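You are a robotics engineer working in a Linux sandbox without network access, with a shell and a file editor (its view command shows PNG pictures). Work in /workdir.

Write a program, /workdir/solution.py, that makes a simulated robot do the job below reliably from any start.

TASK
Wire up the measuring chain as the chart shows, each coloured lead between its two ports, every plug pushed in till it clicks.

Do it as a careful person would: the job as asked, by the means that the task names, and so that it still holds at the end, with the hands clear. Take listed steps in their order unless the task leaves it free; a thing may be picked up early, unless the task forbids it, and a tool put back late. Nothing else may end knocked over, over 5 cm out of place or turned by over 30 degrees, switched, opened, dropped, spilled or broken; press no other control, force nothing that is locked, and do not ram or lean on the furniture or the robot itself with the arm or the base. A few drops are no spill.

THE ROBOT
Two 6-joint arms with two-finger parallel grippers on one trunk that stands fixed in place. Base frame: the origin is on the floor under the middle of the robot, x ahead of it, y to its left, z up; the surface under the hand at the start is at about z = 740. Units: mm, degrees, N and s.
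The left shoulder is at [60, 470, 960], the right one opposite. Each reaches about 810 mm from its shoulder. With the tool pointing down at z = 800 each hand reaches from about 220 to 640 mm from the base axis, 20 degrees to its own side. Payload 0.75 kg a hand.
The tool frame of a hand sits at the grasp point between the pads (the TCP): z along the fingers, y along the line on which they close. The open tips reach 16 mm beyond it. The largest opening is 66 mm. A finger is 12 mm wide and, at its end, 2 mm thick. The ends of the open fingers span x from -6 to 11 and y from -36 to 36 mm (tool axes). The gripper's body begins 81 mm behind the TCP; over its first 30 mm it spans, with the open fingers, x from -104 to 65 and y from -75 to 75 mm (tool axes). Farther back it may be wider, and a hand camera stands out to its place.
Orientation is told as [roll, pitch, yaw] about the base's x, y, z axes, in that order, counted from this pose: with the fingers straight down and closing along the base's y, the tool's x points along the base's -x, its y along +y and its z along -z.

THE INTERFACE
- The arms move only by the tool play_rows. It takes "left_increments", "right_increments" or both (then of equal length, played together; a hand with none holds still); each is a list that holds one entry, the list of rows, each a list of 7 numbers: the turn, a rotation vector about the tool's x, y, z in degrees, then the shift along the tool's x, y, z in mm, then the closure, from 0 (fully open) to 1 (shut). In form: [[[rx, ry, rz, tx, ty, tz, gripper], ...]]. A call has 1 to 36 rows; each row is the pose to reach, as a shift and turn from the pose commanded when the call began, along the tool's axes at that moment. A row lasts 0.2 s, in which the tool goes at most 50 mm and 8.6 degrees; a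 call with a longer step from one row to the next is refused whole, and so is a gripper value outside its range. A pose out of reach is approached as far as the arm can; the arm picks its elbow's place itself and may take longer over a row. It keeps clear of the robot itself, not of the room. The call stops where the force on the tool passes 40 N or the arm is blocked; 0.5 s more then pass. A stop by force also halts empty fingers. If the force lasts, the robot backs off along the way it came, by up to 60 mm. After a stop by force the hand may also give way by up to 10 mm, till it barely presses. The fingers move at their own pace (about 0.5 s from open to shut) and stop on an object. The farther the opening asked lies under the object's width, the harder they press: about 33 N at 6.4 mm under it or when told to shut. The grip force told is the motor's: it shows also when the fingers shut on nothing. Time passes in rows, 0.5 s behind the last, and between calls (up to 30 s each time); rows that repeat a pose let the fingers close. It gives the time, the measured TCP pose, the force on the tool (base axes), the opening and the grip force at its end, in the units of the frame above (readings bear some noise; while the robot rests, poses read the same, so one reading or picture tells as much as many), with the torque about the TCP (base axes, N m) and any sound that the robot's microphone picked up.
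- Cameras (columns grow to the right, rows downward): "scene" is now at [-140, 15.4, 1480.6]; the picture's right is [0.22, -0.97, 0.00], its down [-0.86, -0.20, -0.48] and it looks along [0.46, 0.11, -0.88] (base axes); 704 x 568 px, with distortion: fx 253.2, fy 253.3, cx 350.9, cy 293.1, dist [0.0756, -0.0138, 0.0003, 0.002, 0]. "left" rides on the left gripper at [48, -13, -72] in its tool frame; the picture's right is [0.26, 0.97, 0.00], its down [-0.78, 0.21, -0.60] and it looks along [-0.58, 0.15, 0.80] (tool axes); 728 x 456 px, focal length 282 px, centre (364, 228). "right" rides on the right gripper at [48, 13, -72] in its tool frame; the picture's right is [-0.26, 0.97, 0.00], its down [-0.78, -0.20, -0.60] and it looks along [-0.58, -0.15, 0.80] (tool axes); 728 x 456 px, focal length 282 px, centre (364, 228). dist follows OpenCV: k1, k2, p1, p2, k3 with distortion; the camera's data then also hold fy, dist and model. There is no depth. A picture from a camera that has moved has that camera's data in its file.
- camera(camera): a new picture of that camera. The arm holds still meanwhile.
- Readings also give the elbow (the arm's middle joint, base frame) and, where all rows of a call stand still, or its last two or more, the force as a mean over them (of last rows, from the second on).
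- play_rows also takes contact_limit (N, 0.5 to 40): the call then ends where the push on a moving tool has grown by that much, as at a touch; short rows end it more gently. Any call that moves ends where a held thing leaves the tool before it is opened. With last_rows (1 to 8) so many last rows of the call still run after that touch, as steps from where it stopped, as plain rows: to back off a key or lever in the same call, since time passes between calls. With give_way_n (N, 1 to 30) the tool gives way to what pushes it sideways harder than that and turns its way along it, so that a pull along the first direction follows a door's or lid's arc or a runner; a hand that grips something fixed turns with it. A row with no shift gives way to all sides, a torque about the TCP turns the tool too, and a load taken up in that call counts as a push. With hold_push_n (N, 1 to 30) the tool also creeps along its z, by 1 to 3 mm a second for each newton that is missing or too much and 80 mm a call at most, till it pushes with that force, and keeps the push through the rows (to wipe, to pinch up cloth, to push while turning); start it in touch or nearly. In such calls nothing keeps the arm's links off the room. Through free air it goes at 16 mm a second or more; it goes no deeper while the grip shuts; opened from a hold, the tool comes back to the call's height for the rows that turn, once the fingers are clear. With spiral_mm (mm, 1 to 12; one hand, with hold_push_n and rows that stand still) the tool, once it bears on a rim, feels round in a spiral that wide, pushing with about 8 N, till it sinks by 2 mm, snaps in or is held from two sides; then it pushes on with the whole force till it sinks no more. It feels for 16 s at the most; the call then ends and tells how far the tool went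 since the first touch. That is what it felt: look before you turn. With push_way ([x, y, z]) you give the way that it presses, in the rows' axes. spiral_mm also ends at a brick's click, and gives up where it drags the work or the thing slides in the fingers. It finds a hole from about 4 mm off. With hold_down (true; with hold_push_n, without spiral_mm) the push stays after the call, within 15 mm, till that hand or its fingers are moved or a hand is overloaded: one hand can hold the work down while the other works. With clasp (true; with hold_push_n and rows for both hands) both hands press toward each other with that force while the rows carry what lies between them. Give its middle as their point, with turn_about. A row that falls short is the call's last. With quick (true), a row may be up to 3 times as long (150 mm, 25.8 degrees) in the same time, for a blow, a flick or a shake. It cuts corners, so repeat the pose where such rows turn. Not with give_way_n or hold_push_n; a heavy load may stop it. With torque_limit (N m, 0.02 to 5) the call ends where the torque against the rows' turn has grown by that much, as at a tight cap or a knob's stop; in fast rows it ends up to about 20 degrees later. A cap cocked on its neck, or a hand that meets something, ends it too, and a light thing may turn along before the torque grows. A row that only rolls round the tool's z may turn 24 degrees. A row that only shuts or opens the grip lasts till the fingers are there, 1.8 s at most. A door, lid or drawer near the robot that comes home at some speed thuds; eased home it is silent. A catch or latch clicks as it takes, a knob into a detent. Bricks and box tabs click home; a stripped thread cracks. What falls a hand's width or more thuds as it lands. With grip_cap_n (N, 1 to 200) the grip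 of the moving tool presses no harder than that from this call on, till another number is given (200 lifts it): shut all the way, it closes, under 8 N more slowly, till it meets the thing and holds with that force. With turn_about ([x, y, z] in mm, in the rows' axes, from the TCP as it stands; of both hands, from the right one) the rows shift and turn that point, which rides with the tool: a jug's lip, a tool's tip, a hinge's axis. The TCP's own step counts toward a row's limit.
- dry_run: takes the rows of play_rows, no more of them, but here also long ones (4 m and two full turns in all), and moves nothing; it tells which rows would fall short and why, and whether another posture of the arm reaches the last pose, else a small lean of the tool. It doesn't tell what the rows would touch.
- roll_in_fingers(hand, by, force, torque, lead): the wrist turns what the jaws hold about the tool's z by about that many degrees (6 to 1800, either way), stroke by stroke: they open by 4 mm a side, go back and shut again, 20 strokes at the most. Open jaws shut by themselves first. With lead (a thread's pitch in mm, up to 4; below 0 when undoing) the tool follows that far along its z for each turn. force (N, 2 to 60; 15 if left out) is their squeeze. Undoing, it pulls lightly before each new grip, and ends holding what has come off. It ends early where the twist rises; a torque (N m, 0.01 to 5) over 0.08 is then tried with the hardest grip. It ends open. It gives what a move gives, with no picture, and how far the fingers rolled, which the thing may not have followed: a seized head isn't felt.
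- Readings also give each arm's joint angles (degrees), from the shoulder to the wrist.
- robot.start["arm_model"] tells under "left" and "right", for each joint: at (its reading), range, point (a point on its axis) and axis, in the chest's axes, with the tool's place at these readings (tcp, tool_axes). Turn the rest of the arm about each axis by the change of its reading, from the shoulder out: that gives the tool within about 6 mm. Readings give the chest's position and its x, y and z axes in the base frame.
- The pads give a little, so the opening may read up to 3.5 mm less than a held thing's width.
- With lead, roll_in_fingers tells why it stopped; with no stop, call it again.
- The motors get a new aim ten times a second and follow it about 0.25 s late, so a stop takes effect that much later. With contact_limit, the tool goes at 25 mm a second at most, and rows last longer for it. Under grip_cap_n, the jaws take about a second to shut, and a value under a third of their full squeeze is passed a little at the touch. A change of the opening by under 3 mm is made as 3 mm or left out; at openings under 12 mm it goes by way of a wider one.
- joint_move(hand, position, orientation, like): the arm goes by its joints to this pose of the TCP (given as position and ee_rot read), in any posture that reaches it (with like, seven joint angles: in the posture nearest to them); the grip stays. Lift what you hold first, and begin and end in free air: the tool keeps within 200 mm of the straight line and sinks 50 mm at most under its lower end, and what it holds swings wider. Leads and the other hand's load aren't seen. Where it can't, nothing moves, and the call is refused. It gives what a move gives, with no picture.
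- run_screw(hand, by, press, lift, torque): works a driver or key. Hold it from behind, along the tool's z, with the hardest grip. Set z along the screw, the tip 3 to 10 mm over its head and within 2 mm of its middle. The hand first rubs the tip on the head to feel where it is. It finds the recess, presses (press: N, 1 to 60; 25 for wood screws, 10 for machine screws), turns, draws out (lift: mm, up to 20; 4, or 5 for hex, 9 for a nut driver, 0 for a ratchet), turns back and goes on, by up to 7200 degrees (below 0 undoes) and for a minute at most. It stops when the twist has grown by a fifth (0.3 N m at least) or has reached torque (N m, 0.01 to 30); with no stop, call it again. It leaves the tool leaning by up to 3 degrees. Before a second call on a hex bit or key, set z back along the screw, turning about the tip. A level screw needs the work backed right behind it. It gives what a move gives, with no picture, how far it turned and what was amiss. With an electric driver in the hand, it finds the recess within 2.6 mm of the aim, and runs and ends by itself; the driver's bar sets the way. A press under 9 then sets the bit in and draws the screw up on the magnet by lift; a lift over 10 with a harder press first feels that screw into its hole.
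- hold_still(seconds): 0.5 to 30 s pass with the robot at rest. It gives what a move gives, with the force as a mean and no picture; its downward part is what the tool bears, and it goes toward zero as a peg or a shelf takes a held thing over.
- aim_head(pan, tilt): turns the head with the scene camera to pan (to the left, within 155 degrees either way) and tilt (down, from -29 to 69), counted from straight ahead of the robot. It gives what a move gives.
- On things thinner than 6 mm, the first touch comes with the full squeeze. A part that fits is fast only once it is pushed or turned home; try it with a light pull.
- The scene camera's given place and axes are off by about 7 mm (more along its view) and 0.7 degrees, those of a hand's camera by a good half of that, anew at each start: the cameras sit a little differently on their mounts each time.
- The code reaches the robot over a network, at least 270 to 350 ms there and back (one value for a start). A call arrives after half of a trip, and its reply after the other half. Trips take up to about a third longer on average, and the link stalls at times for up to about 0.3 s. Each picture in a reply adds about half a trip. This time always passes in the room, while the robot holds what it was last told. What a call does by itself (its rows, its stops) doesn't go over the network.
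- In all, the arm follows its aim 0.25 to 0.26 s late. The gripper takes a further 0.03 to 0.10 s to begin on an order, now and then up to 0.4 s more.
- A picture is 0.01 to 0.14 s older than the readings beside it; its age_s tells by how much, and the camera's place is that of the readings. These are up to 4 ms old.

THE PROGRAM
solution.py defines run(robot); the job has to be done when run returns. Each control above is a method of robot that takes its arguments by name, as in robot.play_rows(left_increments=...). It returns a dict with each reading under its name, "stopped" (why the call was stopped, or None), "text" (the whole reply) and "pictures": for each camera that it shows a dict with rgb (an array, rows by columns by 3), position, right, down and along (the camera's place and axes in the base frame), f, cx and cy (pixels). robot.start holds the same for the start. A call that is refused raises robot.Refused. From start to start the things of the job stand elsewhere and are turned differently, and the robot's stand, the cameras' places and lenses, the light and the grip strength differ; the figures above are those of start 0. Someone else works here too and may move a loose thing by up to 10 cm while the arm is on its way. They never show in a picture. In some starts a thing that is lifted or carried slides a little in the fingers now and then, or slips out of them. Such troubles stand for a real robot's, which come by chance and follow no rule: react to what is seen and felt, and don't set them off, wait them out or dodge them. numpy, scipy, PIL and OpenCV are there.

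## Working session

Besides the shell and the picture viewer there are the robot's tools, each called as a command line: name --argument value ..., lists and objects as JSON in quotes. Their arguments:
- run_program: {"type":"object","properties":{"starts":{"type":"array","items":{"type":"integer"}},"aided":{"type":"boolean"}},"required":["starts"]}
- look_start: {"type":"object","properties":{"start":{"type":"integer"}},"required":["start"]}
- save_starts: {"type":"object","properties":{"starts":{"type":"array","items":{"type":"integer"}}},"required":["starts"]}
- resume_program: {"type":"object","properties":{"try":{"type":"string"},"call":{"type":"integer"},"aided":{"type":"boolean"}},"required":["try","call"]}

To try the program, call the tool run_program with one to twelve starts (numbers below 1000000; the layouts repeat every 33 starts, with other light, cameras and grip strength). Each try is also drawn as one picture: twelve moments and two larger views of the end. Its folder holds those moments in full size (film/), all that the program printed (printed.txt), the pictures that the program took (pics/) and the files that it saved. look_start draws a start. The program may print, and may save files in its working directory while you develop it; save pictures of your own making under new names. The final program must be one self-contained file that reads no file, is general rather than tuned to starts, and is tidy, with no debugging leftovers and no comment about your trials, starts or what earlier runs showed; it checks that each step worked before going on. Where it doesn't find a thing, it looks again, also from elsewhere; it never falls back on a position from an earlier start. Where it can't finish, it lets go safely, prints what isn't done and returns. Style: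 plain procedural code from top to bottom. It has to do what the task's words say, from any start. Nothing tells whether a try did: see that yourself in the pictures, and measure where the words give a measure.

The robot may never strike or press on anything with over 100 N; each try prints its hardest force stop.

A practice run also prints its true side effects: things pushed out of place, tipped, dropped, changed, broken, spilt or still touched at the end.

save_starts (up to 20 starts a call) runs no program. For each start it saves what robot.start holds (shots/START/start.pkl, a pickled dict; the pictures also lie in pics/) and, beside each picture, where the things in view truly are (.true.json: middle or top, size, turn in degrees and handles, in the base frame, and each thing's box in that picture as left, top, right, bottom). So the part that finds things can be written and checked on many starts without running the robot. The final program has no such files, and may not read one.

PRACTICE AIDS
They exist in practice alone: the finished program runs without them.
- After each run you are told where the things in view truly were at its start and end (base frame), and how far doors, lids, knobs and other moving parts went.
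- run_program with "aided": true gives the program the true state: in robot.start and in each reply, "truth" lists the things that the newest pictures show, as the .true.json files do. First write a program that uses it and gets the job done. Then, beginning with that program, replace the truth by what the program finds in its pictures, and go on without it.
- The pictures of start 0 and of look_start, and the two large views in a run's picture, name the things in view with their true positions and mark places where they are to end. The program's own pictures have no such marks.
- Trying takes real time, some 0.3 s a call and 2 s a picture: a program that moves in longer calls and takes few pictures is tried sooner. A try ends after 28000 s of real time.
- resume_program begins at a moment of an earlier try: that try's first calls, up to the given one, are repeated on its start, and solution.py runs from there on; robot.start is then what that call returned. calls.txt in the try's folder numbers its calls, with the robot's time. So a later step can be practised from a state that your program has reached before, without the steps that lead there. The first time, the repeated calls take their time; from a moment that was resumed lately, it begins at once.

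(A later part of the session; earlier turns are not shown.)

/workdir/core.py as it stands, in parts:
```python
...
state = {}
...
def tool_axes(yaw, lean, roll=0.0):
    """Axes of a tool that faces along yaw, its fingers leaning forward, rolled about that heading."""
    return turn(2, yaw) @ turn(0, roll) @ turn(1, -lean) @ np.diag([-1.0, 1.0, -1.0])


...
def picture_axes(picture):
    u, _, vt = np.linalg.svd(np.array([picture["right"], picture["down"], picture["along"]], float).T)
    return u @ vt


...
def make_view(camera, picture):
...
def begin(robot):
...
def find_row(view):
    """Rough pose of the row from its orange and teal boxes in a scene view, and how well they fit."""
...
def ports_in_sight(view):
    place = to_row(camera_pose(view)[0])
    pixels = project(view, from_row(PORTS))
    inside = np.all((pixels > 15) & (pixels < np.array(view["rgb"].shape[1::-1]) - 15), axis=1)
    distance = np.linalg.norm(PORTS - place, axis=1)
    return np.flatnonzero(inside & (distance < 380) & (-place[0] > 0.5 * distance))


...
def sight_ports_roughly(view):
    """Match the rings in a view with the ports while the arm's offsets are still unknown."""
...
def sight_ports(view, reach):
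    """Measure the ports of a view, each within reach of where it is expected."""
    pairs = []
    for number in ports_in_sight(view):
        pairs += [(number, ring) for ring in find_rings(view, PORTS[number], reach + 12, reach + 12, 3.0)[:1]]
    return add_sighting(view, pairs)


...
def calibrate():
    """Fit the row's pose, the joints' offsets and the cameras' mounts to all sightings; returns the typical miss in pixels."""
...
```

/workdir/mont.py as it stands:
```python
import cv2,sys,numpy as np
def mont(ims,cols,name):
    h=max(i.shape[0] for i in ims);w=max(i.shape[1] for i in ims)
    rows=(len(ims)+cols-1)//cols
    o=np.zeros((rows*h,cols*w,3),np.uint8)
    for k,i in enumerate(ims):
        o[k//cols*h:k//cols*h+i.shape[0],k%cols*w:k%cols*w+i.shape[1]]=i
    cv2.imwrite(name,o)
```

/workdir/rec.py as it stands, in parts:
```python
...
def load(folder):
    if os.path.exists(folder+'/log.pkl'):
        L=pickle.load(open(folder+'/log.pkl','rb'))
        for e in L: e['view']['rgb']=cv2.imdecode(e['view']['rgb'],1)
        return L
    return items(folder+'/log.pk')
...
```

run_program --starts '[990,994,1000,1009,1013,1015,1016,1017,1018,1019,1020,1021]' --aided false

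```text
start 990: the program ran to its end; ended at 1828 s after 779 calls; force stops 1, the hardest at 40 N; side effects: none; picture: runs/029_start990/film.png
truly, at the start (base frame, mm): red coaxial lead middle [231.0, 223.0, 743.0]; red coaxial plug middle [236.0, 349.0, 747.0], turned 98.0 degrees; yellow coaxial lead middle [303.0, -257.0, 743.0]; yellow coaxial plug middle [247.0, -156.0, 747.0], turned 48.0 degrees; yellow coaxial plug middle [290.0, -144.0, 747.0], turned -174.0 degrees; green coaxial lead middle [397.0, 210.0, 743.0]; green coaxial plug middle [374.0, 365.0, 747.0], turned 169.0 degrees; green coaxial plug middle [418.0, 367.0, 747.0], turned 83.0 degrees; blue coaxial lead middle [267.0, -16.0, 743.0]; blue coaxial plug middle [240.0, 95.0, 747.0], turned 129.0 degrees; blue coaxial plug middle [284.0, 97.0, 747.0], turned 152.0 degrees; white coaxial lead middle [399.0, -216.0, 743.0]; white coaxial plug middle [354.0, -99.0, 747.0], turned 160.0 degrees; white coaxial plug middle [390.0, -90.0, 747.0], turned 35.0 degrees; wiring chart middle [685.0, 26.0, 898.0], turned -84.0 degrees
truly, at the end (base frame, mm): red coaxial lead middle [316.0, 227.0, 763.0]; red coaxial plug middle [429.0, 338.0, 782.0], turned -82.0 degrees; red coaxial plug middle [430.0, 121.0, 782.0], turned -91.0 degrees; yellow coaxial lead middle [329.0, 159.0, 763.0]; yellow coaxial plug middle [430.0, 261.0, 782.0], turned 86.0 degrees; yellow coaxial plug middle [430.0, 59.0, 782.0], turned -89.0 degrees; green coaxial lead middle [353.0, 16.0, 776.0]; green coaxial plug middle [430.0, 199.0, 782.0], turned 91.0 degrees; green coaxial plug middle [429.0, -158.0, 782.0], turned 87.0 degrees; blue coaxial lead middle [328.0, -121.0, 766.0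]; blue coaxial plug middle [430.0, -19.0, 782.0], turned -88.0 degrees; blue coaxial plug middle [430.0, -221.0, 782.0], turned -118.0 degrees; white coaxial lead middle [316.0, -190.0, 761.0]; white coaxial plug middle [430.0, -81.0, 782.0], turned -87.0 degrees; white coaxial plug middle [430.0, -299.0, 782.0], turned 102.0 degrees
All ten plugs have clicked home.

start 994: the program ran to its end; ended at 1576 s after 667 calls; force stops 0; side effects: none; picture: runs/029_start994/film.png
truly, at the start (base frame, mm): red coaxial lead middle [352.0, 169.0, 743.0]; red coaxial plug middle [356.0, 295.0, 747.0], turned 18.0 degrees; red coaxial plug middle [399.0, 286.0, 747.0], turned 56.0 degrees; yellow coaxial lead middle [366.0, -314.0, 743.0]; yellow coaxial plug middle [349.0, -200.0, 747.0], turned 25.0 degrees; yellow coaxial plug middle [387.0, -203.0, 747.0], turned 162.0 degrees; green coaxial lead middle [486.0, 102.0, 743.0]; green coaxial plug middle [462.0, 255.0, 747.0], turned 179.0 degrees; green coaxial plug middle [505.0, 261.0, 747.0], turned 29.0 degrees; blue coaxial lead middle [337.0, -88.0, 743.0]; blue coaxial plug middle [329.0, 26.0, 747.0], turned 94.0 degrees; blue coaxial plug middle [373.0, 20.0, 747.0], turned 148.0 degrees; white coaxial lead middle [441.0, -226.0, 743.0]; white coaxial plug middle [442.0, -99.0, 747.0], turned 153.0 degrees; white coaxial plug middle [485.0, -107.0, 747.0], turned 24.0 degrees
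truly, at the end (base frame, mm): red coaxial lead middle [428.0, 204.0, 758.0]; red coaxial plug middle [530.0, 338.0, 782.0], turned 89.0 degrees; red coaxial plug middle [530.0, 121.0, 782.0], turned -89.0 degrees; yellow coaxial lead middle [431.0, 146.0, 763.0]; yellow coaxial plug middle [530.0, 261.0, 782.0], turned 84.0 degrees; yellow coaxial plug middle [530.0, 59.0, 782.0], turned 88.0 degrees; green coaxial lead middle [465.0, 44.0, 775.0]; green coaxial plug middle [530.0, 199.0, 783.0], turned -92.0 degrees; green coaxial plug middle [529.0, -158.0, 782.0], turned -94.0 degrees; blue coaxial lead middle [427.0, -120.0, 765.0]; blue coaxial plug middle [529.0, -20.0, 782.0], turned 71.0 degrees; blue coaxial plug middle [529.0, -220.0, 782.0], turned -85.0 degrees; white coaxial lead middle [416.0, -191.0, 761.0]; white coaxial plug middle [530.0, -81.0, 782.0], turned 87.0 degrees; white coaxial plug middle [529.0, -299.0, 782.0], turned -107.0 degrees
All ten plugs have clicked home.

start 1000: the program ran to its end; ended at 1016 s after 426 calls; force stops 0; side effects: none; picture: runs/029_start1000/film.png
truly, at the start (base frame, mm): red coaxial lead middle [348.0, 297.0, 743.0]; red coaxial plug middle [369.0, 422.0, 747.0], turned 10.0 degrees; red coaxial plug middle [411.0, 407.0, 747.0], turned 48.0 degrees; yellow coaxial lead middle [408.0, -319.0, 743.0]; yellow coaxial plug middle [327.0, -237.0, 747.0], turned 64.0 degrees; yellow coaxial plug middle [364.0, -213.0, 747.0], turned -166.0 degrees; green coaxial lead middle [466.0, 64.0, 743.0]; green coaxial plug middle [460.0, 191.0, 747.0], turned -176.0 degrees; green coaxial plug middle [503.0, 200.0, 747.0], turned 63.0 degrees; blue coaxial lead middle [433.0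, -117.0, 743.0]; blue coaxial plug middle [455.0, -36.0, 748.0], turned 160.0 degrees; blue coaxial plug middle [499.0, -28.0, 748.0], turned 110.0 degrees; white coaxial lead middle [486.0, -286.0, 743.0]; white coaxial plug middle [430.0, -172.0, 748.0], turned 176.0 degrees; white coaxial plug middle [472.0, -160.0, 747.0], turned 42.0 degrees
truly, at the end (base frame, mm): red coaxial lead middle [418.0, 172.0, 761.0]; red coaxial plug middle [530.0, 288.0, 782.0], turned 87.0 degrees; red coaxial plug middle [529.0, 70.0, 782.0], turned -76.0 degrees; yellow coaxial lead middle [427.0, 110.0, 765.0]; yellow coaxial plug middle [529.0, 210.0, 782.0], turned -87.0 degrees; yellow coaxial plug middle [530.0, 9.0, 782.0], turned -83.0 degrees; green coaxial lead middle [441.0, -17.0, 772.0]; green coaxial plug middle [530.0, 149.0, 782.0], turned 95.0 degrees; green coaxial plug middle [529.0, -209.0, 782.0], turned 91.0 degrees; blue coaxial lead middle [433.0, -153.0, 764.0]; blue coaxial plug middle [530.0, -70.0, 782.0], turned 92.0 degrees; blue coaxial plug middle [529.0, -271.0, 782.0], turned 86.0 degrees; white coaxial lead middle [498.0, -242.0, 770.0]; white coaxial plug middle [529.0, -132.0, 783.0], turned 113.0 degrees; white coaxial plug middle [529.0, -349.0, 782.0], turned -172.0 degrees
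All ten plugs have clicked home.

start 1009: the program ran to its end; ended at 150 s after 62 calls; force stops 0; side effects: none; picture: runs/029_start1009/film.png
truly, at the start (base frame, mm): red coaxial lead middle [444.0, 282.0, 743.0]; red coaxial plug middle [437.0, 408.0, 747.0], turned 16.0 degrees; red coaxial plug middle [481.0, 403.0, 747.0], turned 143.0 degrees; yellow coaxial lead middle [355.0, -344.0, 743.0]; yellow coaxial plug middle [352.0, -227.0, 747.0], turned 44.0 degrees; yellow coaxial plug middle [395.0, -240.0, 747.0], turned 159.0 degrees; green coaxial lead middle [561.0, 190.0, 790.0]; green coaxial plug middle [460.0, 283.0, 748.0], turned 32.0 degrees; green coaxial plug middle [496.0, 308.0, 747.0], turned 39.0 degrees; blue coaxial lead middle [456.0, -132.0, 743.0]; blue coaxial plug middle [439.0, -19.0, 747.0], turned 55.0 degrees; blue coaxial plug middle [484.0, -21.0, 747.0], turned 163.0 degrees; white coaxial lead middle [468.0, -285.0, 744.0]; white coaxial plug middle [471.0, -156.0, 748.0], turned -93.0 degrees; white coaxial plug middle [508.0, -168.0, 747.0], turned 150.0 degrees
truly, at the end (base frame, mm): red coaxial lead middle [444.0, 282.0, 743.0]; red coaxial plug middle [437.0, 408.0, 747.0], turned 16.0 degrees; red coaxial plug middle [481.0, 403.0, 747.0], turned 143.0 degrees; yellow coaxial lead middle [355.0, -344.0, 743.0]; yellow coaxial plug middle [352.0, -227.0, 747.0], turned 44.0 degrees; yellow coaxial plug middle [395.0, -240.0, 747.0], turned 159.0 degrees; green coaxial lead middle [561.0, 190.0, 790.0]; green coaxial plug middle [460.0, 283.0, 748.0], turned 32.0 degrees; green coaxial plug middle [496.0, 308.0, 747.0], turned 39.0 degrees; blue coaxial lead middle [456.0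, -132.0, 743.0]; blue coaxial plug middle [439.0, -19.0, 747.0], turned 55.0 degrees; blue coaxial plug middle [484.0, -21.0, 747.0], turned 163.0 degrees; white coaxial lead middle [468.0, -285.0, 744.0]; white coaxial plug middle [471.0, -156.0, 748.0], turned -93.0 degrees; white coaxial plug middle [508.0, -168.0, 747.0], turned 150.0 degrees
The left hand's camera could not make out the ports.
Not done: the red lead is not clicked into the mains network's output.
Not done: the red lead is not clicked into the pulse limiter's input.
Not done: the yellow lead is not clicked into the high pass filter's input.
Not done: the yellow lead is not clicked into the pulse limiter's output.
Not done: the green lead is not clicked into the high pass filter's output.
Not done: the green lead is not clicked into the step attenuator's input.
Not done: the blue lead is not clicked into the preamplifier's input.
Not done: the blue lead is not clicked into the step attenuator's output.
Not done: the white lead is not clicked into the preamplifier's output.
Not done: the white lead is not clicked into the test receiver's input.

start 1013: the program ran to its end; ended at 1230 s after 530 calls; force stops 0; side effects: none; picture: runs/029_start1013/film.png
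truly, at the start (base frame, mm): red coaxial lead middle [282.0, 138.0, 743.0]; red coaxial plug middle [246.0, 259.0, 747.0], turned 28.0 degrees; red coaxial plug middle [290.0, 264.0, 747.0], turned 160.0 degrees; yellow coaxial lead middle [241.0, -339.0, 743.0]; yellow coaxial plug middle [258.0, -226.0, 748.0], turned 106.0 degrees; yellow coaxial plug middle [299.0, -240.0, 748.0], turned 49.0 degrees; green coaxial lead middle [309.0, 205.0, 744.0]; green coaxial plug middle [321.0, 359.0, 747.0], turned 151.0 degrees; green coaxial plug middle [364.0, 350.0, 747.0], turned 16.0 degrees; blue coaxial lead middle [276.0, -170.0, 747.0]; blue coaxial plug middle [249.0, -82.0, 747.0], turned 154.0 degrees; blue coaxial plug middle [293.0, -81.0, 747.0], turned 37.0 degrees; white coaxial lead middle [352.0, -292.0, 743.0]; white coaxial plug middle [337.0, -166.0, 747.0], turned 167.0 degrees; white coaxial plug middle [381.0, -169.0, 747.0], turned 25.0 degrees; wiring chart middle [697.0, -29.0, 898.0], turned -81.0 degrees
truly, at the end (base frame, mm): red coaxial lead middle [352.0, 127.0, 767.0]; red coaxial plug middle [429.0, 288.0, 782.0], turned 95.0 degrees; red coaxial plug middle [430.0, 70.0, 782.0], turned -71.0 degrees; yellow coaxial lead middle [330.0, 114.0, 764.0]; yellow coaxial plug middle [430.0, 211.0, 782.0], turned 90.0 degrees; yellow coaxial plug middle [430.0, 9.0, 782.0], turned -94.0 degrees; green coaxial lead middle [347.0, -10.0, 768.0]; green coaxial plug middle [430.0, 148.0, 782.0], turned -93.0 degrees; green coaxial plug middle [429.0, -208.0, 782.0], turned -93.0 degrees; blue coaxial lead middle [339.0, -175.0, 770.0]; blue coaxial plug middle [429.0, -70.0, 782.0], turned 96.0 degrees; blue coaxial plug middle [429.0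, -271.0, 781.0], turned -11.0 degrees; white coaxial lead middle [350.0, -244.0, 766.0]; white coaxial plug middle [430.0, -131.0, 782.0], turned 85.0 degrees; white coaxial plug middle [430.0, -349.0, 782.0], turned 138.0 degrees
All ten plugs have clicked home.

start 1015: the program ran to its end; ended at 1089 s after 488 calls; force stops 0; side effects: none; picture: runs/029_start1015/film.png
truly, at the start (base frame, mm): red coaxial lead middle [380.0, 67.0, 745.0]; red coaxial plug middle [308.0, 165.0, 747.0], turned 27.0 degrees; red coaxial plug middle [337.0, 189.0, 748.0], turned 13.0 degrees; yellow coaxial lead middle [242.0, -386.0, 743.0]; yellow coaxial plug middle [247.0, -272.0, 747.0], turned -11.0 degrees; yellow coaxial plug middle [290.0, -282.0, 747.0], turned -2.0 degrees; green coaxial lead middle [412.0, 129.0, 743.0]; green coaxial plug middle [414.0, 287.0, 747.0], turned 157.0 degrees; green coaxial plug middle [458.0, 280.0, 747.0], turned 19.0 degrees; blue coaxial lead middle [315.0, -151.0, 743.0]; blue coaxial plug middle [317.0, -37.0, 747.0], turned 82.0 degrees; blue coaxial plug middle [360.0, -46.0, 747.0], turned 144.0 degrees; white coaxial lead middle [452.0, -334.0, 743.0]; white coaxial plug middle [390.0, -234.0, 747.0], turned -153.0 degrees; white coaxial plug middle [425.0, -208.0, 747.0], turned 46.0 degrees
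truly, at the end (base frame, mm): red coaxial lead middle [395.0, 93.0, 770.0]; red coaxial plug middle [479.0, 238.0, 782.0], turned -40.0 degrees; red coaxial plug middle [480.0, 20.0, 781.0], turned -85.0 degrees; yellow coaxial lead middle [384.0, 36.0, 771.0]; yellow coaxial plug middle [479.0, 160.0, 782.0], turned -76.0 degrees; yellow coaxial plug middle [480.0, -41.0, 781.0], turned 80.0 degrees; green coaxial lead middle [401.0, -93.0, 767.0]; green coaxial plug middle [480.0, 99.0, 782.0], turned 87.0 degrees; green coaxial plug middle [479.0, -259.0, 782.0], turned -90.0 degrees; blue coaxial lead middle [379.0, -219.0, 761.0]; blue coaxial plug middle [480.0, -119.0, 782.0], turned -87.0 degrees; blue coaxial plug middle [479.0, -321.0, 781.0], turned -76.0 degrees; white coaxial lead middle [440.0, -287.0, 773.0]; white coaxial plug middle [480.0, -181.0, 782.0], turned 94.0 degrees; white coaxial plug middle [479.0, -399.0, 782.0], turned 92.0 degrees
All ten plugs have clicked home.

start 1016: the program ran to its end; ended at 1835 s after 802 calls; force stops 1, the hardest at 40 N; side effects: none; picture: runs/029_start1016/film.png
truly, at the start (base frame, mm): red coaxial lead middle [394.0, 238.0, 743.0]; red coaxial plug middle [390.0, 349.0, 747.0], turned 87.0 degrees; red coaxial plug middle [433.0, 361.0, 747.0], turned 38.0 degrees; yellow coaxial lead middle [281.0, -354.0, 743.0]; yellow coaxial plug middle [276.0, -240.0, 747.0], turned 21.0 degrees; yellow coaxial plug middle [320.0, -247.0, 748.0], turned 140.0 degrees; green coaxial lead middle [410.0, 34.0, 748.0]; green coaxial plug middle [402.0, 162.0, 747.0], turned 154.0 degrees; green coaxial plug middle [443.0, 148.0, 747.0], turned 142.0 degrees; blue coaxial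 lead middle [320.0, -170.0, 743.0]; blue coaxial plug middle [309.0, -63.0, 747.0], turned 12.0 degrees; blue coaxial plug middle [350.0, -80.0, 747.0], turned 0.0 degrees; white coaxial lead middle [453.0, -184.0, 743.0]; white coaxial plug middle [415.0, -64.0, 748.0], turned 164.0 degrees; white coaxial plug middle [458.0, -56.0, 748.0], turned 29.0 degrees; wiring chart middle [785.0, -102.0, 898.0], turned -94.0 degrees
truly, at the end (base frame, mm): red coaxial lead middle [390.0, 150.0, 764.0]; red coaxial plug middle [480.0, 239.0, 782.0], turned 89.0 degrees; red coaxial plug middle [480.0, 21.0, 782.0], turned -91.0 degrees; yellow coaxial lead middle [386.0, 54.0, 764.0]; yellow coaxial plug middle [479.0, 160.0, 782.0], turned -87.0 degrees; yellow coaxial plug middle [479.0, -41.0, 781.0], turned 86.0 degrees; green coaxial lead middle [443.0, -110.0, 777.0]; green coaxial plug middle [480.0, 99.0, 782.0], turned -89.0 degrees; green coaxial plug middle [480.0, -259.0, 782.0], turned 87.0 degrees; blue coaxial lead middle [381.0, -229.0, 769.0]; blue coaxial plug middle [480.0, -119.0, 782.0], turned -91.0 degrees; blue coaxial plug middle [480.0, -320.0, 782.0], turned -89.0 degrees; white coaxial lead middle [435.0, -273.0, 783.0]; white coaxial plug middle [479.0, -398.0, 782.0], turned 88.0 degrees; white coaxial plug middle [479.0, -180.0, 782.0], turned -91.0 degrees
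All ten plugs have clicked home.

start 1017: the program ran to its end; ended at 1167 s after 507 calls; force stops 0; side effects: none; picture: runs/029_start1017/film.png
truly, at the start (base frame, mm): red coaxial lead middle [382.0, 308.0, 749.0]; red coaxial plug middle [327.0, 421.0, 747.0], turned -169.0 degrees; red coaxial plug middle [369.0, 431.0, 747.0], turned 43.0 degrees; yellow coaxial lead middle [284.0, -245.0, 743.0]; yellow coaxial plug middle [273.0, -131.0, 747.0], turned 25.0 degrees; yellow coaxial plug middle [317.0, -136.0, 747.0], turned 155.0 degrees; green coaxial lead middle [351.0, 194.0, 743.0]; green coaxial plug middle [389.0, 348.0, 748.0], turned 18.0 degrees; green coaxial plug middle [430.0, 331.0, 747.0], turned 17.0 degrees; blue coaxial lead middle [326.0, 34.0, 745.0]; blue coaxial plug middle [299.0, 144.0, 748.0], turned -135.0 degrees; blue coaxial plug middle [345.0, 148.0, 748.0], turned -132.0 degrees; white coaxial lead middle [463.0, -234.0, 743.0]; white coaxial plug middle [430.0, -118.0, 747.0], turned -172.0 degrees; white coaxial plug middle [471.0, -104.0, 747.0], turned 28.0 degrees
truly, at the end (base frame, mm): red coaxial lead middle [396.0, 191.0, 770.0]; red coaxial plug middle [480.0, 338.0, 782.0], turned 90.0 degrees; red coaxial plug middle [480.0, 121.0, 782.0], turned -80.0 degrees; yellow coaxial lead middle [383.0, 144.0, 765.0]; yellow coaxial plug middle [479.0, 260.0, 782.0], turned 91.0 degrees; yellow coaxial plug middle [480.0, 59.0, 782.0], turned 83.0 degrees; green coaxial lead middle [364.0, 25.0, 767.0]; green coaxial plug middle [479.0, 200.0, 783.0], turned -116.0 degrees; green coaxial plug middle [479.0, -158.0, 782.0], turned -93.0 degrees; blue coaxial lead middle [378.0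, -118.0, 762.0]; blue coaxial plug middle [480.0, -20.0, 782.0], turned 89.0 degrees; blue coaxial plug middle [479.0, -220.0, 782.0], turned -56.0 degrees; white coaxial lead middle [448.0, -200.0, 771.0]; white coaxial plug middle [480.0, -81.0, 783.0], turned -90.0 degrees; white coaxial plug middle [479.0, -299.0, 782.0], turned -88.0 degrees
All ten plugs have clicked home.

start 1018: the program ran to its end; ended at 231 s after 89 calls; force stops 0; side effects: none; picture: runs/029_start1018/film.png
truly, at the start (base frame, mm): red coaxial lead middle [373.0, 92.0, 743.0]; red coaxial plug middle [345.0, 204.0, 747.0], turned 92.0 degrees; red coaxial plug middle [389.0, 205.0, 747.0], turned 16.0 degrees; yellow coaxial lead middle [318.0, -339.0, 743.0]; yellow coaxial plug middle [297.0, -226.0, 747.0], turned 30.0 degrees; yellow coaxial plug middle [341.0, -227.0, 747.0], turned 160.0 degrees; green coaxial lead middle [457.0, 13.0, 743.0]; green coaxial plug middle [454.0, 161.0, 747.0], turned -178.0 degrees; green coaxial plug middle [498.0, 168.0, 747.0], turned 25.0 degrees; blue coaxial lead middle [295.0, -82.0, 743.0]; blue coaxial plug middle [330.0, 27.0, 748.0], turned 47.0 degrees; blue coaxial plug middle [368.0, 6.0, 748.0], turned 8.0 degrees; white coaxial lead middle [505.0, -222.0, 743.0]; white coaxial plug middle [450.0, -115.0, 748.0], turned -169.0 degrees; white coaxial plug middle [489.0, -94.0, 747.0], turned 38.0 degrees
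truly, at the end (base frame, mm): red coaxial lead middle [373.0, 92.0, 743.0]; red coaxial plug middle [345.0, 204.0, 747.0], turned 92.0 degrees; red coaxial plug middle [389.0, 205.0, 747.0], turned 16.0 degrees; yellow coaxial lead middle [318.0, -339.0, 743.0]; yellow coaxial plug middle [297.0, -226.0, 747.0], turned 30.0 degrees; yellow coaxial plug middle [341.0, -227.0, 747.0], turned 160.0 degrees; green coaxial lead middle [457.0, 13.0, 743.0]; green coaxial plug middle [454.0, 161.0, 747.0], turned -178.0 degrees; green coaxial plug middle [498.0, 168.0, 747.0], turned 25.0 degrees; blue coaxial lead middle [295.0, -82.0, 743.0]; blue coaxial plug middle [330.0, 27.0, 748.0], turned 47.0 degrees; blue coaxial plug middle [368.0, 6.0, 748.0], turned 8.0 degrees; white coaxial lead middle [505.0, -222.0, 743.0]; white coaxial plug middle [450.0, -115.0, 748.0], turned -169.0 degrees; white coaxial plug middle [489.0, -94.0, 747.0], turned 38.0 degrees
The right hand's camera could not make out the ports.
Not done: the red lead is not clicked into the mains network's output.
Not done: the red lead is not clicked into the pulse limiter's input.
Not done: the yellow lead is not clicked into the high pass filter's input.
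Not done: the yellow lead is not clicked into the pulse limiter's output.
Not done: the green lead is not clicked into the high pass filter's output.
Not done: the green lead is not clicked into the step attenuator's input.
Not done: the blue lead is not clicked into the preamplifier's input.
Not done: the blue lead is not clicked into the step attenuator's output.
Not done: the white lead is not clicked into the preamplifier's output.
Not done: the white lead is not clicked into the test receiver's input.

start 1019: the program ran to its end; ended at 1317 s after 578 calls; force stops 0; side effects: none; picture: runs/029_start1019/film.png
truly, at the start (base frame, mm): red coaxial lead middle [288.0, 215.0, 743.0]; red coaxial plug middle [266.0, 340.0, 747.0], turned 22.0 degrees; red coaxial plug middle [310.0, 340.0, 747.0], turned 124.0 degrees; yellow coaxial lead middle [216.0, -296.0, 745.0]; yellow coaxial plug middle [236.0, -185.0, 747.0], turned -170.0 degrees; green coaxial lead middle [370.0, 91.0, 743.0]; green coaxial plug middle [367.0, 246.0, 747.0], turned 157.0 degrees; green coaxial plug middle [410.0, 235.0, 747.0], turned 0.0 degrees; blue coaxial lead middle [284.0, -110.0, 743.0]; blue coaxial plug middle [294.0, -3.0, 747.0], turned 96.0 degrees; blue coaxial plug middle [334.0, -22.0, 748.0], turned 32.0 degrees; white coaxial lead middle [325.0, -238.0, 743.0]; white coaxial plug middle [362.0, -117.0, 747.0], turned 129.0 degrees; white coaxial plug middle [401.0, -137.0, 747.0], turned 59.0 degrees; wiring chart middle [693.0, -73.0, 898.0], turned -92.0 degrees
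truly, at the end (base frame, mm): red coaxial lead middle [321.0, 199.0, 765.0]; red coaxial plug middle [430.0, 289.0, 782.0], turned 88.0 degrees; red coaxial plug middle [429.0, 71.0, 781.0], turned -45.0 degrees; yellow coaxial lead middle [339.0, 109.0, 773.0]; yellow coaxial plug middle [430.0, 210.0, 782.0], turned -92.0 degrees; yellow coaxial plug middle [430.0, 9.0, 782.0], turned 89.0 degrees; green coaxial lead middle [383.0, -18.0, 780.0]; green coaxial plug middle [430.0, 149.0, 782.0], turned -91.0 degrees; green coaxial plug middle [430.0, -209.0, 782.0], turned 90.0 degrees; blue coaxial lead middle [338.0, -174.0, 762.0]; blue coaxial plug middle [430.0, -69.0, 782.0], turned -84.0 degrees; blue coaxial plug middle [429.0, -270.0, 781.0], turned -74.0 degrees; white coaxial lead middle [351.0, -224.0, 766.0]; white coaxial plug middle [430.0, -131.0, 782.0], turned 90.0 degrees; white coaxial plug middle [429.0, -349.0, 783.0], turned -93.0 degrees
All ten plugs have clicked home.

start 1020: the program ran to its end; ended at 1064 s after 474 calls; force stops 0; side effects: none; picture: runs/029_start1020/film.png
truly, at the start (base frame, mm): red coaxial lead middle [300.0, 304.0, 745.0]; red coaxial plug middle [335.0, 426.0, 747.0], turned -24.0 degrees; red coaxial plug middle [372.0, 401.0, 747.0], turned 143.0 degrees; yellow coaxial lead middle [283.0, -384.0, 743.0]; yellow coaxial plug middle [248.0, -275.0, 747.0], turned 38.0 degrees; yellow coaxial plug middle [291.0, -269.0, 747.0], turned 168.0 degrees; green coaxial lead middle [333.0, 163.0, 743.0]; green coaxial plug middle [335.0, 321.0, 747.0], turned 162.0 degrees; green coaxial plug middle [378.0, 315.0, 747.0], turned 22.0 degrees; blue coaxial lead middle [243.0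, -118.0, 743.0]; blue coaxial plug middle [269.0, -6.0, 747.0], turned 98.0 degrees; blue coaxial plug middle [309.0, -24.0, 747.0], turned 126.0 degrees; white coaxial lead middle [377.0, -246.0, 743.0]; white coaxial plug middle [359.0, -120.0, 747.0], turned 158.0 degrees; white coaxial plug middle [403.0, -122.0, 747.0], turned 27.0 degrees; wiring chart middle [677.0, -64.0, 898.0], turned -86.0 degrees
truly, at the end (base frame, mm): red coaxial lead middle [316.0, 168.0, 764.0]; red coaxial plug middle [429.0, 288.0, 782.0], turned 89.0 degrees; red coaxial plug middle [430.0, 71.0, 782.0], turned 89.0 degrees; yellow coaxial lead middle [332.0, 96.0, 766.0]; yellow coaxial plug middle [430.0, 211.0, 782.0], turned 90.0 degrees; yellow coaxial plug middle [430.0, 9.0, 782.0], turned 85.0 degrees; green coaxial lead middle [304.0, -18.0, 761.0]; green coaxial plug middle [430.0, 149.0, 782.0], turned 92.0 degrees; green coaxial plug middle [430.0, -209.0, 782.0], turned -90.0 degrees; blue coaxial lead middle [331.0, -187.0, 766.0]; blue coaxial plug middle [429.0, -70.0, 782.0], turned -86.0 degrees; blue coaxial plug middle [429.0, -272.0, 781.0], turned -75.0 degrees; white coaxial lead middle [323.0, -222.0, 762.0]; white coaxial plug middle [429.0, -132.0, 782.0], turned -97.0 degrees; white coaxial plug middle [429.0, -349.0, 782.0], turned -95.0 degrees
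All ten plugs have clicked home.

start 1021: the program ran to its end; ended at 1939 s after 810 calls; force stops 3, the hardest at 57 N; side effects: none; picture: runs/029_start1021/film.png
truly, at the start (base frame, mm): red coaxial lead middle [260.0, 103.0, 743.0]; red coaxial plug middle [212.0, 220.0, 747.0], turned 20.0 degrees; red coaxial plug middle [256.0, 220.0, 747.0], turned 19.0 degrees; yellow coaxial lead middle [241.0, -389.0, 743.0]; yellow coaxial plug middle [239.0, -275.0, 747.0], turned 21.0 degrees; yellow coaxial plug middle [283.0, -282.0, 747.0], turned 151.0 degrees; green coaxial lead middle [401.0, 75.0, 743.0]; green coaxial plug middle [345.0, 212.0, 747.0], turned -157.0 degrees; green coaxial plug middle [383.0, 235.0, 747.0], turned 49.0 degrees; blue coaxial lead middle [284.0, -106.0, 743.0]; blue coaxial plug middle [256.0, 5.0, 747.0], turned 131.0 degrees; blue coaxial plug middle [300.0, 7.0, 748.0], turned 105.0 degrees; white coaxial lead middle [402.0, -338.0, 743.0]; white coaxial plug middle [363.0, -218.0, 747.0], turned 180.0 degrees; white coaxial plug middle [407.0, -211.0, 747.0], turned 22.0 degrees
truly, at the end (base frame, mm): red coaxial lead middle [329.0, 42.0, 768.0]; red coaxial plug middle [430.0, 189.0, 782.0], turned 84.0 degrees; red coaxial plug middle [430.0, -29.0, 782.0], turned -89.0 degrees; yellow coaxial lead middle [329.0, -3.0, 777.0]; yellow coaxial plug middle [430.0, 111.0, 782.0], turned 90.0 degrees; yellow coaxial plug middle [430.0, -91.0, 782.0], turned 90.0 degrees; green coaxial lead middle [307.0, -132.0, 765.0]; green coaxial plug middle [430.0, 49.0, 782.0], turned -86.0 degrees; green coaxial plug middle [429.0, -309.0, 782.0], turned 94.0 degrees; blue coaxial lead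 middle [348.0, -261.0, 772.0]; blue coaxial plug middle [429.0, -169.0, 781.0], turned -86.0 degrees; blue coaxial plug middle [429.0, -371.0, 782.0], turned -89.0 degrees; white coaxial lead middle [375.0, -355.0, 778.0]; white coaxial plug middle [429.0, -232.0, 782.0], turned 91.0 degrees; white coaxial plug middle [430.0, -449.0, 782.0], turned 91.0 degrees
All ten plugs have clicked home.
```

```bash
cd /workdir; cmp core.py solution.py && echo same; ls runs/029_start1009 runs/029_start1009/pics | head -90; head -30 runs/029_start1009/calls.txt | cut -c1-200; cat runs/029_start1009/pics/$(ls runs/029_start1009/pics | grep json | sed -n 6p)
```

```text
same
runs/029_start1009:
calls.txt
film
film.png
pics
printed.txt
solution.py

runs/029_start1009/pics:
000_left.json
000_left.png
000_right.json
000_right.png
000_scene.json
000_scene.png
005_scene.json
005_scene.png
008_left.json
008_left.png
010_left.json
010_left.png
013_left.json
013_left.png
016_left.json
016_left.png
018_left.json
018_left.png
021_left.json
021_left.png
023_left.json
023_left.png
026_left.json
026_left.png
029_left.json
029_left.png
031_left.json
031_left.png
034_left.json
034_left.png
037_left.json
037_left.png
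040_left.json
040_left.png
044_left.json
044_left.png
046_left.json
046_left.png
049_left.json
049_left.png
052_left.json
052_left.png
054_left.json
054_left.png
057_left.json
057_left.png
059_left.json
059_left.png
062_left.json
062_left.png
065_left.json
065_left.png
067_left.json
067_left.png
070_left.json
070_left.png
073_left.json
073_left.png
075_left.json
075_left.png
1 3.3 s play_rows
2 6.7 s play_rows
3 8.1 s aim_head
4 8.5 s camera
5 14.9 s play_rows
6 15.2 s camera
7 19.1 s play_rows
8 19.5 s camera
9 22.4 s play_rows
10 22.8 s camera
11 28.2 s play_rows
12 28.5 s camera
13 31.9 s play_rows
14 32.3 s camera
15 36.5 s play_rows
16 36.9 s camera
17 41.2 s play_rows
18 41.6 s camera
19 45.5 s play_rows
20 45.9 s camera
21 49.2 s play_rows
22 49.6 s camera
23 53.1 s play_rows
24 53.5 s camera
25 57.4 s play_rows
26 57.8 s camera
27 64.2 s play_rows
28 64.6 s camera
29 71.1 s play_rows
30 71.6 s camera
{"position": [319.7, 163.4, 939.7], "right": [-0.4238, 0.8934, -0.1493], "down": [0.2435, 0.2712, 0.9312], "along": [0.8724, 0.3583, -0.3325], "f": 282.4, "cx": 364.0, "cy": 228.0, "age_s": 0.034}
```

```bash
cd /workdir && cat devrun.py; cat rec.py; cat t_cal.py; cat tplan.py
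```

```text
import sys,time; sys.path.insert(0,'/workdir')
import core,rec,numpy as np
from core import state,to_row
def wrap(name,after):
    f=getattr(core,name)
    def g(*a,**k):
        t=time.process_time();r=f(*a,**k);after(r,time.process_time()-t,*a,**k);return r
    setattr(core,name,g)
def install(robot):
    robot,last=rec.install(vars(core),robot);n=lambda:type(robot).n
    tagged=core.scan
    def scan(*a):
        last['tag']='scan';r=tagged(*a);last['tag']=None;return r
    core.scan=scan
    P=rec.P
    pl=lambda p:np.r_[to_row(p[:3])[:2],p[3]].round().astype(int)
    wrap('survey',lambda r,t,h:P('survey',h,r,state['row'],state['errors'][h][:6],'cpu %.0f'%t))
    wrap('map_table',lambda r,t,v:P('@%d t=%.0f map %.1fs'%(n(),state['reply']['time'],t),' '.join('%s%s%.1f'%(c[0],pl(p),s) for c in r['plugs'] for s,p in r['plugs'][c])))
    wrap('choose_grip',lambda g,t,tb:P('GRIP %.1fs'%t,g and (g['colour'],g['port'],g['hand'],'r%.0f'%g['radius'],str(pl(g['target'])),'turn',g['turned'],'lean',g['lean'],'roll',g['roll'],g.get('plugging roll'),'op %.0f cost %.1f'%(g['opening'],g['cost']),'end' in g and (g.get('trail'),str(pl(g['place']))))))
    for k in('find_plug_again','find_cord_again'): wrap(k,lambda r,t,v,c,g:P('  @%d again'%n(),None if r is None else r-g))
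    def ri(lag,t,h,s,e,pt,tol):
        p,a=core.true_pose(h);P('  @%d run_in'%n(),p+a@pt-e[:3]-core.tool_axes(*e[3:])@pt,None if lag is None else lag)
    wrap('run_in',ri)
    wrap('take',lambda r,t,g:P('  @%d take'%n(),core.width(g['hand']),state['reply'][g['hand']+'_gripper_force'],r and r[0]-g['point']))
    ang=lambda w:np.degrees([np.arcsin(w[1]),np.arctan2(w[2],-w[0])])
    wrap('refit_hold',lambda r,t,v,h:P('  @%d refit'%n(),r and (str(r[0]-h[0]),str(ang(r[1])-ang(h[1]))),'rings',[str(x-core.PORTS[k]) for k in [np.argmin(np.abs(core.PORTS[:,1]-to_row(core.true_pose(v['camera'])[0])[1]))] for x in core.find_rings(v,core.PORTS[k],17,17,3.)]))
    pj=core.play_joints;log=[]
    def pj2(h,*a,**k):
        c=state['clicks'];r=pj(h,*a,**k)
        if log:
            p,ax=core.true_pose(h);log.append('%s%s%s'%(to_row(p+ax@log[0][0])-to_row(log[0][1]),'B'*bool(r),'*'*(state['clicks']>c)))
        return r
    core.play_joints=pj2;ph=core.push_home
    def ph2(h,place,held,*a):
        log.append((held[0]+core.PIN_END*held[1],place));r=ph(h,place,held,*a);P('  @%d push'%n(),r,len(log)-2,'depths',' '.join(log[1:]));log.clear();return r
    core.push_home=ph2
    wrap('is_caught',lambda r,t,*a:P('  @%d caught'%n(),r))
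    wrap('press_again',lambda r,t,p:P('  -> pressed',p,sorted(state['seated']),state['doubtful']))
    wrap('seen_in_port',lambda r,t,v,c,p:r<.7 and P('  inport',c,p,'%.2f'%r))
    wrap('opening_costs',lambda r,t,tb:P('@ order',{k:round(float(v),1) for k,v in r.items()}))
    wrap('act',lambda r,t,g:P('  ->',r,sorted(state['seated'])))
    return robot
# development recorder: keeps every view (without pixels) with the calibration and the truth
import pickle,copy,cv2,numpy as np,time,glob,os
cv2.setNumThreads(1)
def snap(state): return copy.deepcopy({k:x for k,x in state.items() if k not in('robot','reply','sightings')})
def P(*a):
    with open('trace.txt','a') as f: print(*a,file=f)
def install(core,robot):
    np.set_printoptions(suppress=True,linewidth=190,precision=1)
    look=core['look'];state=core['state'];last={};f=open('log.pk','wb');g=open('moves.pk','wb')
    class R:
        Refused=robot.Refused;start=robot.start;n=0
        def __getattr__(s,k):
            def fn(**kw):
                r=getattr(robot,k)(**kw);R.n+=1
                if 'truth' in r: last['truth']=r['truth']
                if k not in('camera','dry_run'):
                    x=[l[:110] for l in r['text'].split('\n') if not l.startswith(('right_','left_','chest','head','time','left joints','right joints','stops so far'))]
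                    if (x and x not in([''],['heard: snap'])) or k=='joint_move': P('   #',R.n,k,x)
                return r
            return fn
    def look2(c):
        v=look(c);w={k:x for k,x in v.items() if k!='rgb'}
        pickle.dump(dict(view=w,call=R.n,tag=last.get('tag'),truth=last.get('truth'),reply={k:x for k,x in state['reply'].items() if k not in('pictures','truth')},state=snap(state)),f);f.flush()
        return v
    core['look']=look2
    play=core['play']
    def play2(hand,aims,*a,**k):
        r=play(hand,aims,*a,**k)
        pickle.dump(dict(hand=hand,call=R.n,tag=last.get('tag'),aim=core['inverse'](hand,*state['aim'][hand]),q=core['read_joints'](hand),goal=state['goal'][hand].copy(),stop=r,errors=state['errors'][hand].copy(),
            reply={k:x for k,x in state['reply'].items() if k.startswith(hand+'_') or k in('time','heard')}),g);g.flush()
        return r
    core['play']=play2
    return R(),last
def items(name):
    f=open(name,'rb');L=[]
    while True:
        try:L.append(pickle.load(f))
        except EOFError:return L
def load(folder):
    if os.path.exists(folder+'/log.pkl'):
        L=pickle.load(open(folder+'/log.pkl','rb'))
        for e in L: e['view']['rgb']=cv2.imdecode(e['view']['rgb'],1)
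        return L
    return items(folder+'/log.pk')
def resume(core,robot,folder,call,base=None):
    e=[e for e in load('/workdir/runs/'+folder) if e['call']==call][0]
    type(robot).n=base or call;st=core['state'];st.clear();st.update(e['state']);st.update(robot=robot,reply=e['reply'],sightings=[]);return e
def pixels(folder,L,idx):
    F=sorted((f for f in glob.glob(folder+'/pics/*.png') if not os.path.basename(f).startswith('000_')),key=lambda f:int(os.path.basename(f).split('_')[0]))
    F=F[len(F)-len(L):] if len(F)>len(L) else F
    out=[]
    for i in idx:
        v=dict(L[i]['view'])
        if 'rgb' not in v:
            assert v['camera'] in F[i],(F[i],v['camera']);v['rgb']=np.ascontiguousarray(cv2.imread(F[i])[...,::-1])
        out.append(v)
    return out
import pickle,time,types
from core import *
np.set_printoptions(suppress=True,linewidth=170,precision=2)
for s in (0,19,32):
    L=pickle.load(open(f'runs/005_start{s}/log.pkl','rb'))
    begin(types.SimpleNamespace(start=pickle.load(open(f'shots/{s}/start.pkl','rb'))))
    t=time.time();row,fit=find_row(make_view('scene',L[0]['pic']));print(s,row,fit,time.time()-t)
    state['row']=state['rough row']=row
    V=[]
    for e in L:
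        if e['tag']=='row': state['reply']=e['read'];V.append(make_view(e['cam'],e['pic']))
    t=time.time();print([sight_ports_roughly(v) for v in V[1::3]],time.time()-t)
    t=time.time();print(calibrate(),state['row'],state['errors'],time.time()-t)
    for reach in(6,):
        state['sightings']=[]
        t=time.time();print(''.join(str(sight_ports(v,reach)) for v in V),''.join(str(len(ports_in_sight(v))) for v in V),time.time()-t)
        t=time.time();print(calibrate(),state['row'],*state['errors'].values(),time.time()-t)
    M=[(n,m) for v in state['sightings'] for n,m in zip(v['ports'],project(v,from_row(PORTS[v['ports']]))-v['pixels'])]
    print(np.percentile([np.linalg.norm(m) for n,m in M],[50,75,90,97,100]));print(np.array([np.mean([m for n,m in M if n==k],axis=0) for k in range(12)]).T)
import rec,time,sys
from core import *
from mont import mont
np.set_printoptions(suppress=True,linewidth=190,precision=1)
def getmap(folder,call):
    L=rec.load('runs/'+folder);i=[k for k,e in enumerate(L) if e['call']==call][0]
    state.clear();state.update(tugged=set(),clicked=set(),presses=[]);state.update(L[i]['state']);state['reply']=L[i]['reply']
    return map_table(rec.pixels('runs/'+folder,L,range(i-5,i+1)))
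def mapim(tb,g=None):
    im=np.full(MAP_SIZE[::-1]+(3,),60,np.float32);near=np.full(MAP_SIZE[::-1],np.inf)
    for v in tb['views']:
        t=top_view(v,tb['corner'],MAP_SIZE);b=t['distance']<near;near[b]=t['distance'][b];im[b]=t['image'][b][:,::-1]*90
    im=np.clip(im,0,255).astype(np.uint8);P=lambda p:tuple(np.round(p[:2]-tb['corner']).astype(int).tolist())
    for c in tb['plugs']:
        for s,p in tb['plugs'][c]: cv2.circle(im,P(p[:3]+30*heading(p)),3,(255,0,255),-1)
    if g:
        cv2.circle(im,P(g['target']),16,(0,255,255),1)
        if 'end' in g: e=g['end'];cv2.arrowedLine(im,P(e),P(e[:3]+30*turn(2,e[3])[:,0]),(0,255,255),1)
    return im.transpose(1,0,2)[::-1,::-1].copy()
pl=lambda p:np.r_[to_row(p[:3])[:2],p[3]].round().astype(int)
def show(g): return g and (g['colour'],g['port'],g['hand'],'r%.0f'%g['radius'],str(pl(g['target'])),'turn',g['turned'],'lean',g['lean'],'roll',g['roll'],g.get('plugging roll'),'op %.0f cost %.1f'%(g['opening'],g['cost']),'end' in g and (g.get('trail'),str(pl(g['place']))))
if __name__=='__main__':
    ims=[]
    for a in sys.argv[1:]:
        f,c=a.split(':');tb=getmap(f,int(c));t=time.time();g=choose_grip(tb);print(a,show(g),round(time.time()-t,1));ims.append(mapim(tb,g))
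    mont(ims,1,'v/a.png')
def sheet(items,name='v/a.png',cols=2,s=.68):
    mont([cv2.resize(mapim(getmap(f,c))[:,120:-80],None,fx=s,fy=s,interpolation=cv2.INTER_AREA) for f,c in items],cols,name)
```

```bash
cd /workdir && cat > replay.py <<'EOF'
# views of an unaided try, rebuilt from its pictures
import glob,json,os,pickle,types
from core import *
import core
from mont import mont
np.set_printoptions(suppress=True,linewidth=190,precision=2)
def fresh(): begin(types.SimpleNamespace(start=pickle.load(open('/workdir/shots/0/start.pkl','rb'))))
def views(folder,limit=None):
    F=sorted((f for f in glob.glob('/workdir/runs/'+folder+'/pics/*.png') if not os.path.basename(f).startswith('000_')),key=lambda f:int(os.path.basename(f).split('_')[0]))
    out=[]
    for f in F[:limit]:
        pic=json.load(open(f[:-3]+'json'));pic['rgb']=np.ascontiguousarray(cv2.imread(f)[...,::-1]);cam=f.split('_')[-1][:-4]
        if cam!='scene':
            p,a=state['mount'][cam];axes=picture_axes(pic)@a.T;place=np.array(pic['position'])-axes@p
            state['reply']={cam+'_position':place,cam+'_ee_rot':Rotation.from_matrix(axes@tool_axes(0,0)).as_euler('xyz',degrees=True),cam+'_width':66.}
        v=make_view(cam,pic);v['file']=f;out.append(v)
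    return out
EOF
cat > tsurvey.py <<'EOF'
import sys
from replay import *
for folder in sys.argv[1:]:
    fresh();V=views(folder,41);print(folder,''.join(v['camera'][0] for v in V))
    row,fit=find_row(V[0]);print(row,fit);state['row']=state['rough row']=row
    for k in range(1,len(V)-12,13):
        W=V[k:k+13];hand=W[0]['camera']
        if any(v['camera']!=hand for v in W):break
        known=list(state['sightings'])
        print(hand,'rough',[sight_ports_roughly(v) for v in W[:3]],round(calibrate(),2),state['row'],state['errors'][hand][:6])
        o=[]
        for v in W[3:]: o.append((len(ports_in_sight(v)),sight_ports(v,12),round(calibrate(),2)))
        print('  ',o);state['sightings']=known
        c=[sight_ports(v,3) for v in W];print('  ',c,sum(c),round(calibrate(),2),state['row'],state['errors'][hand])
EOF
python3 tsurvey.py 029_start1009 029_start1018 029_start1017; cat mont.py
```

```text
029_start1009 sllllllllllllllllllllllllll
[549. -43.   3.] 0.8225197654962539
left rough [3, 3, 3] 7.4 [512.76 -19.    -2.92] [  3.33  -2.58  -0.28 -17.26  -3.31  11.01]
   [(6, 0, 5.15), (8, 1, 2.32), (5, 2, 3.75), (3, 0, 4.02), (3, 1, 3.74), (4, 0, 4.45), (3, 1, 4.68), (4, 0, 4.42), (5, 0, 4.44), (3, 0, 4.44)]
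   [2, 2, 0, 0, 1, 0, 0, 1, 0, 1, 0, 0, 0] 7 0.69 [519.28 -31.41   1.81] [  2.1   -2.54  -0.38 -16.56  -4.74   9.16   4.47   6.3   -6.77  -0.39   0.39  -0.07   1.86  -0.72   3.1 ]
left rough [5, 3, 6] 6.97 [530.94 -27.9   -2.07] [  2.15  -3.18  -0.58 -14.25  -3.2    8.07]
   [(6, 0, 5.31), (8, 2, 5.64), (6, 2, 6.03), (3, 1, 7.48), (3, 0, 7.53), (4, 0, 7.53), (3, 1, 8.49), (5, 1, 9.01), (5, 0, 8.85), (2, 0, 8.81)]
   [3, 0, 4, 0, 1, 0, 1, 0, 0, 0, 0, 0, 0] 9 3.29 [541.84 -40.    -2.28] [  2.28  -1.96  -1.73 -13.39  -4.15   8.08  -3.23   1.82  -7.09   1.06  -0.99   0.04   0.45  -0.19  -3.53]
029_start1018 slllllllllllllrrrrrrrrrrrrrrrrrrrrrrrrrr
[550.5 -77.    0. ] 0.8207999998703599
left rough [4, 5, 6] 0.11 [548.37 -79.81  -0.09] [ 0.47 -0.02 -0.26 -1.98 -1.09  3.46]
   [(6, 5, 0.1), (7, 6, 0.14), (6, 6, 0.16), (3, 2, 0.16), (2, 2, 0.19), (3, 2, 0.2), (2, 2, 0.21), (4, 2, 0.24), (5, 5, 0.27), (2, 2, 0.27)]
   [4, 5, 6, 5, 6, 6, 2, 2, 2, 2, 2, 5, 2] 49 0.28 [549.62 -80.96  -0.26] [ 0.52  0.06 -0.43 -2.12 -1.17  3.74 -2.82 -0.14 -0.96  0.22  0.05  0.04  0.05  0.25 -0.44]
right rough [3, 3, 4] 0.32 [542.26 -87.18  -0.96] [-0.68 -0.22 -0.5   4.16 -0.96 -1.  ]
   [(5, 3, 0.36), (8, 5, 0.38), (5, 2, 0.38), (4, 2, 0.4), (3, 1, 0.39), (4, 1, 0.42), (4, 2, 0.42), (5, 1, 0.42), (6, 0, 0.42), (5, 0, 0.42)]
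   [0, 1, 3, 2, 0, 2, 1, 0, 1, 2, 0, 0, 0] 12 0.32 [ 533.07 -101.77   -1.89] [  1.36  -0.79  -1.78   3.63   3.27   4.76   2.07   2.46   8.9    0.57  -0.29  -0.     1.61   8.27 -12.2 ]
right rough [5, 4, 6] 0.43 [ 530.23 -102.8    -2.18] [ 1.45 -1.19 -1.18  4.06  2.89  4.74]
   [(6, 4, 0.44), (8, 4, 0.45), (6, 4, 0.49), (3, 2, 0.5), (3, 2, 0.54), (4, 3, 0.55), (4, 2, 0.64), (7, 2, 0.61), (6, 3, 0.56), (5, 2, 0.68)]
   [3, 2, 3, 2, 3, 2, 1, 1, 2, 1, 1, 3, 2] 26 0.44 [ 539.22 -116.15   -1.11] [-1.36 -1.07  0.68  2.83  3.1   5.63  2.52  0.96  4.32 -0.18 -0.36  0.04  2.51 29.65 -4.04]
029_start1017 slllllllllllllrrrrrrrrrrrrrlllrrrrrrrrlll
[489.5  16.    0. ] 0.8511123284697533
left rough [6, 5, 6] 0.06 [492.79  17.61  -0.22] [-0.3  -0.18 -0.03  0.22 -0.28  3.56]
   [(5, 4, 0.08), (8, 5, 0.12), (6, 6, 0.13), (4, 4, 0.16), (3, 3, 0.15), (4, 3, 0.16), (4, 4, 0.18), (5, 3, 0.17), (6, 6, 0.17), (4, 4, 0.19)]
   [6, 7, 7, 5, 5, 6, 4, 3, 3, 4, 3, 6, 4] 63 0.19 [491.55  18.58  -0.24] [-0.27 -0.34  0.05  0.28 -0.19  3.6   1.42  0.55 -0.56  0.19 -0.    0.01 -0.13 -0.16 -1.83]
right rough [5, 4, 4] 0.19 [491.79  19.84  -0.2 ] [-0.31  0.17 -0.07  1.55  0.83  2.81]
   [(6, 6, 0.18), (8, 7, 0.2), (6, 6, 0.18), (3, 3, 0.19), (3, 3, 0.21), (4, 3, 0.21), (3, 3, 0.23), (5, 3, 0.24), (6, 6, 0.25), (2, 2, 0.25)]
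   [5, 5, 8, 6, 7, 6, 3, 3, 3, 3, 3, 6, 2] 60 0.26 [493.28  20.63  -0.01] [-0.53  0.25 -0.37  1.54  0.83  2.51  0.84 -0.02 -0.47 -0.09 -0.26  0.02 -0.03 -0.43  0.46]
import cv2,sys,numpy as np
def mont(ims,cols,name):
    h=max(i.shape[0] for i in ims);w=max(i.shape[1] for i in ims)
    rows=(len(ims)+cols-1)//cols
    o=np.zeros((rows*h,cols*w,3),np.uint8)
    for k,i in enumerate(ims):
        o[k//cols*h:k//cols*h+i.shape[0],k%cols*w:k%cols*w+i.shape[1]]=i
    cv2.imwrite(name,o)
```

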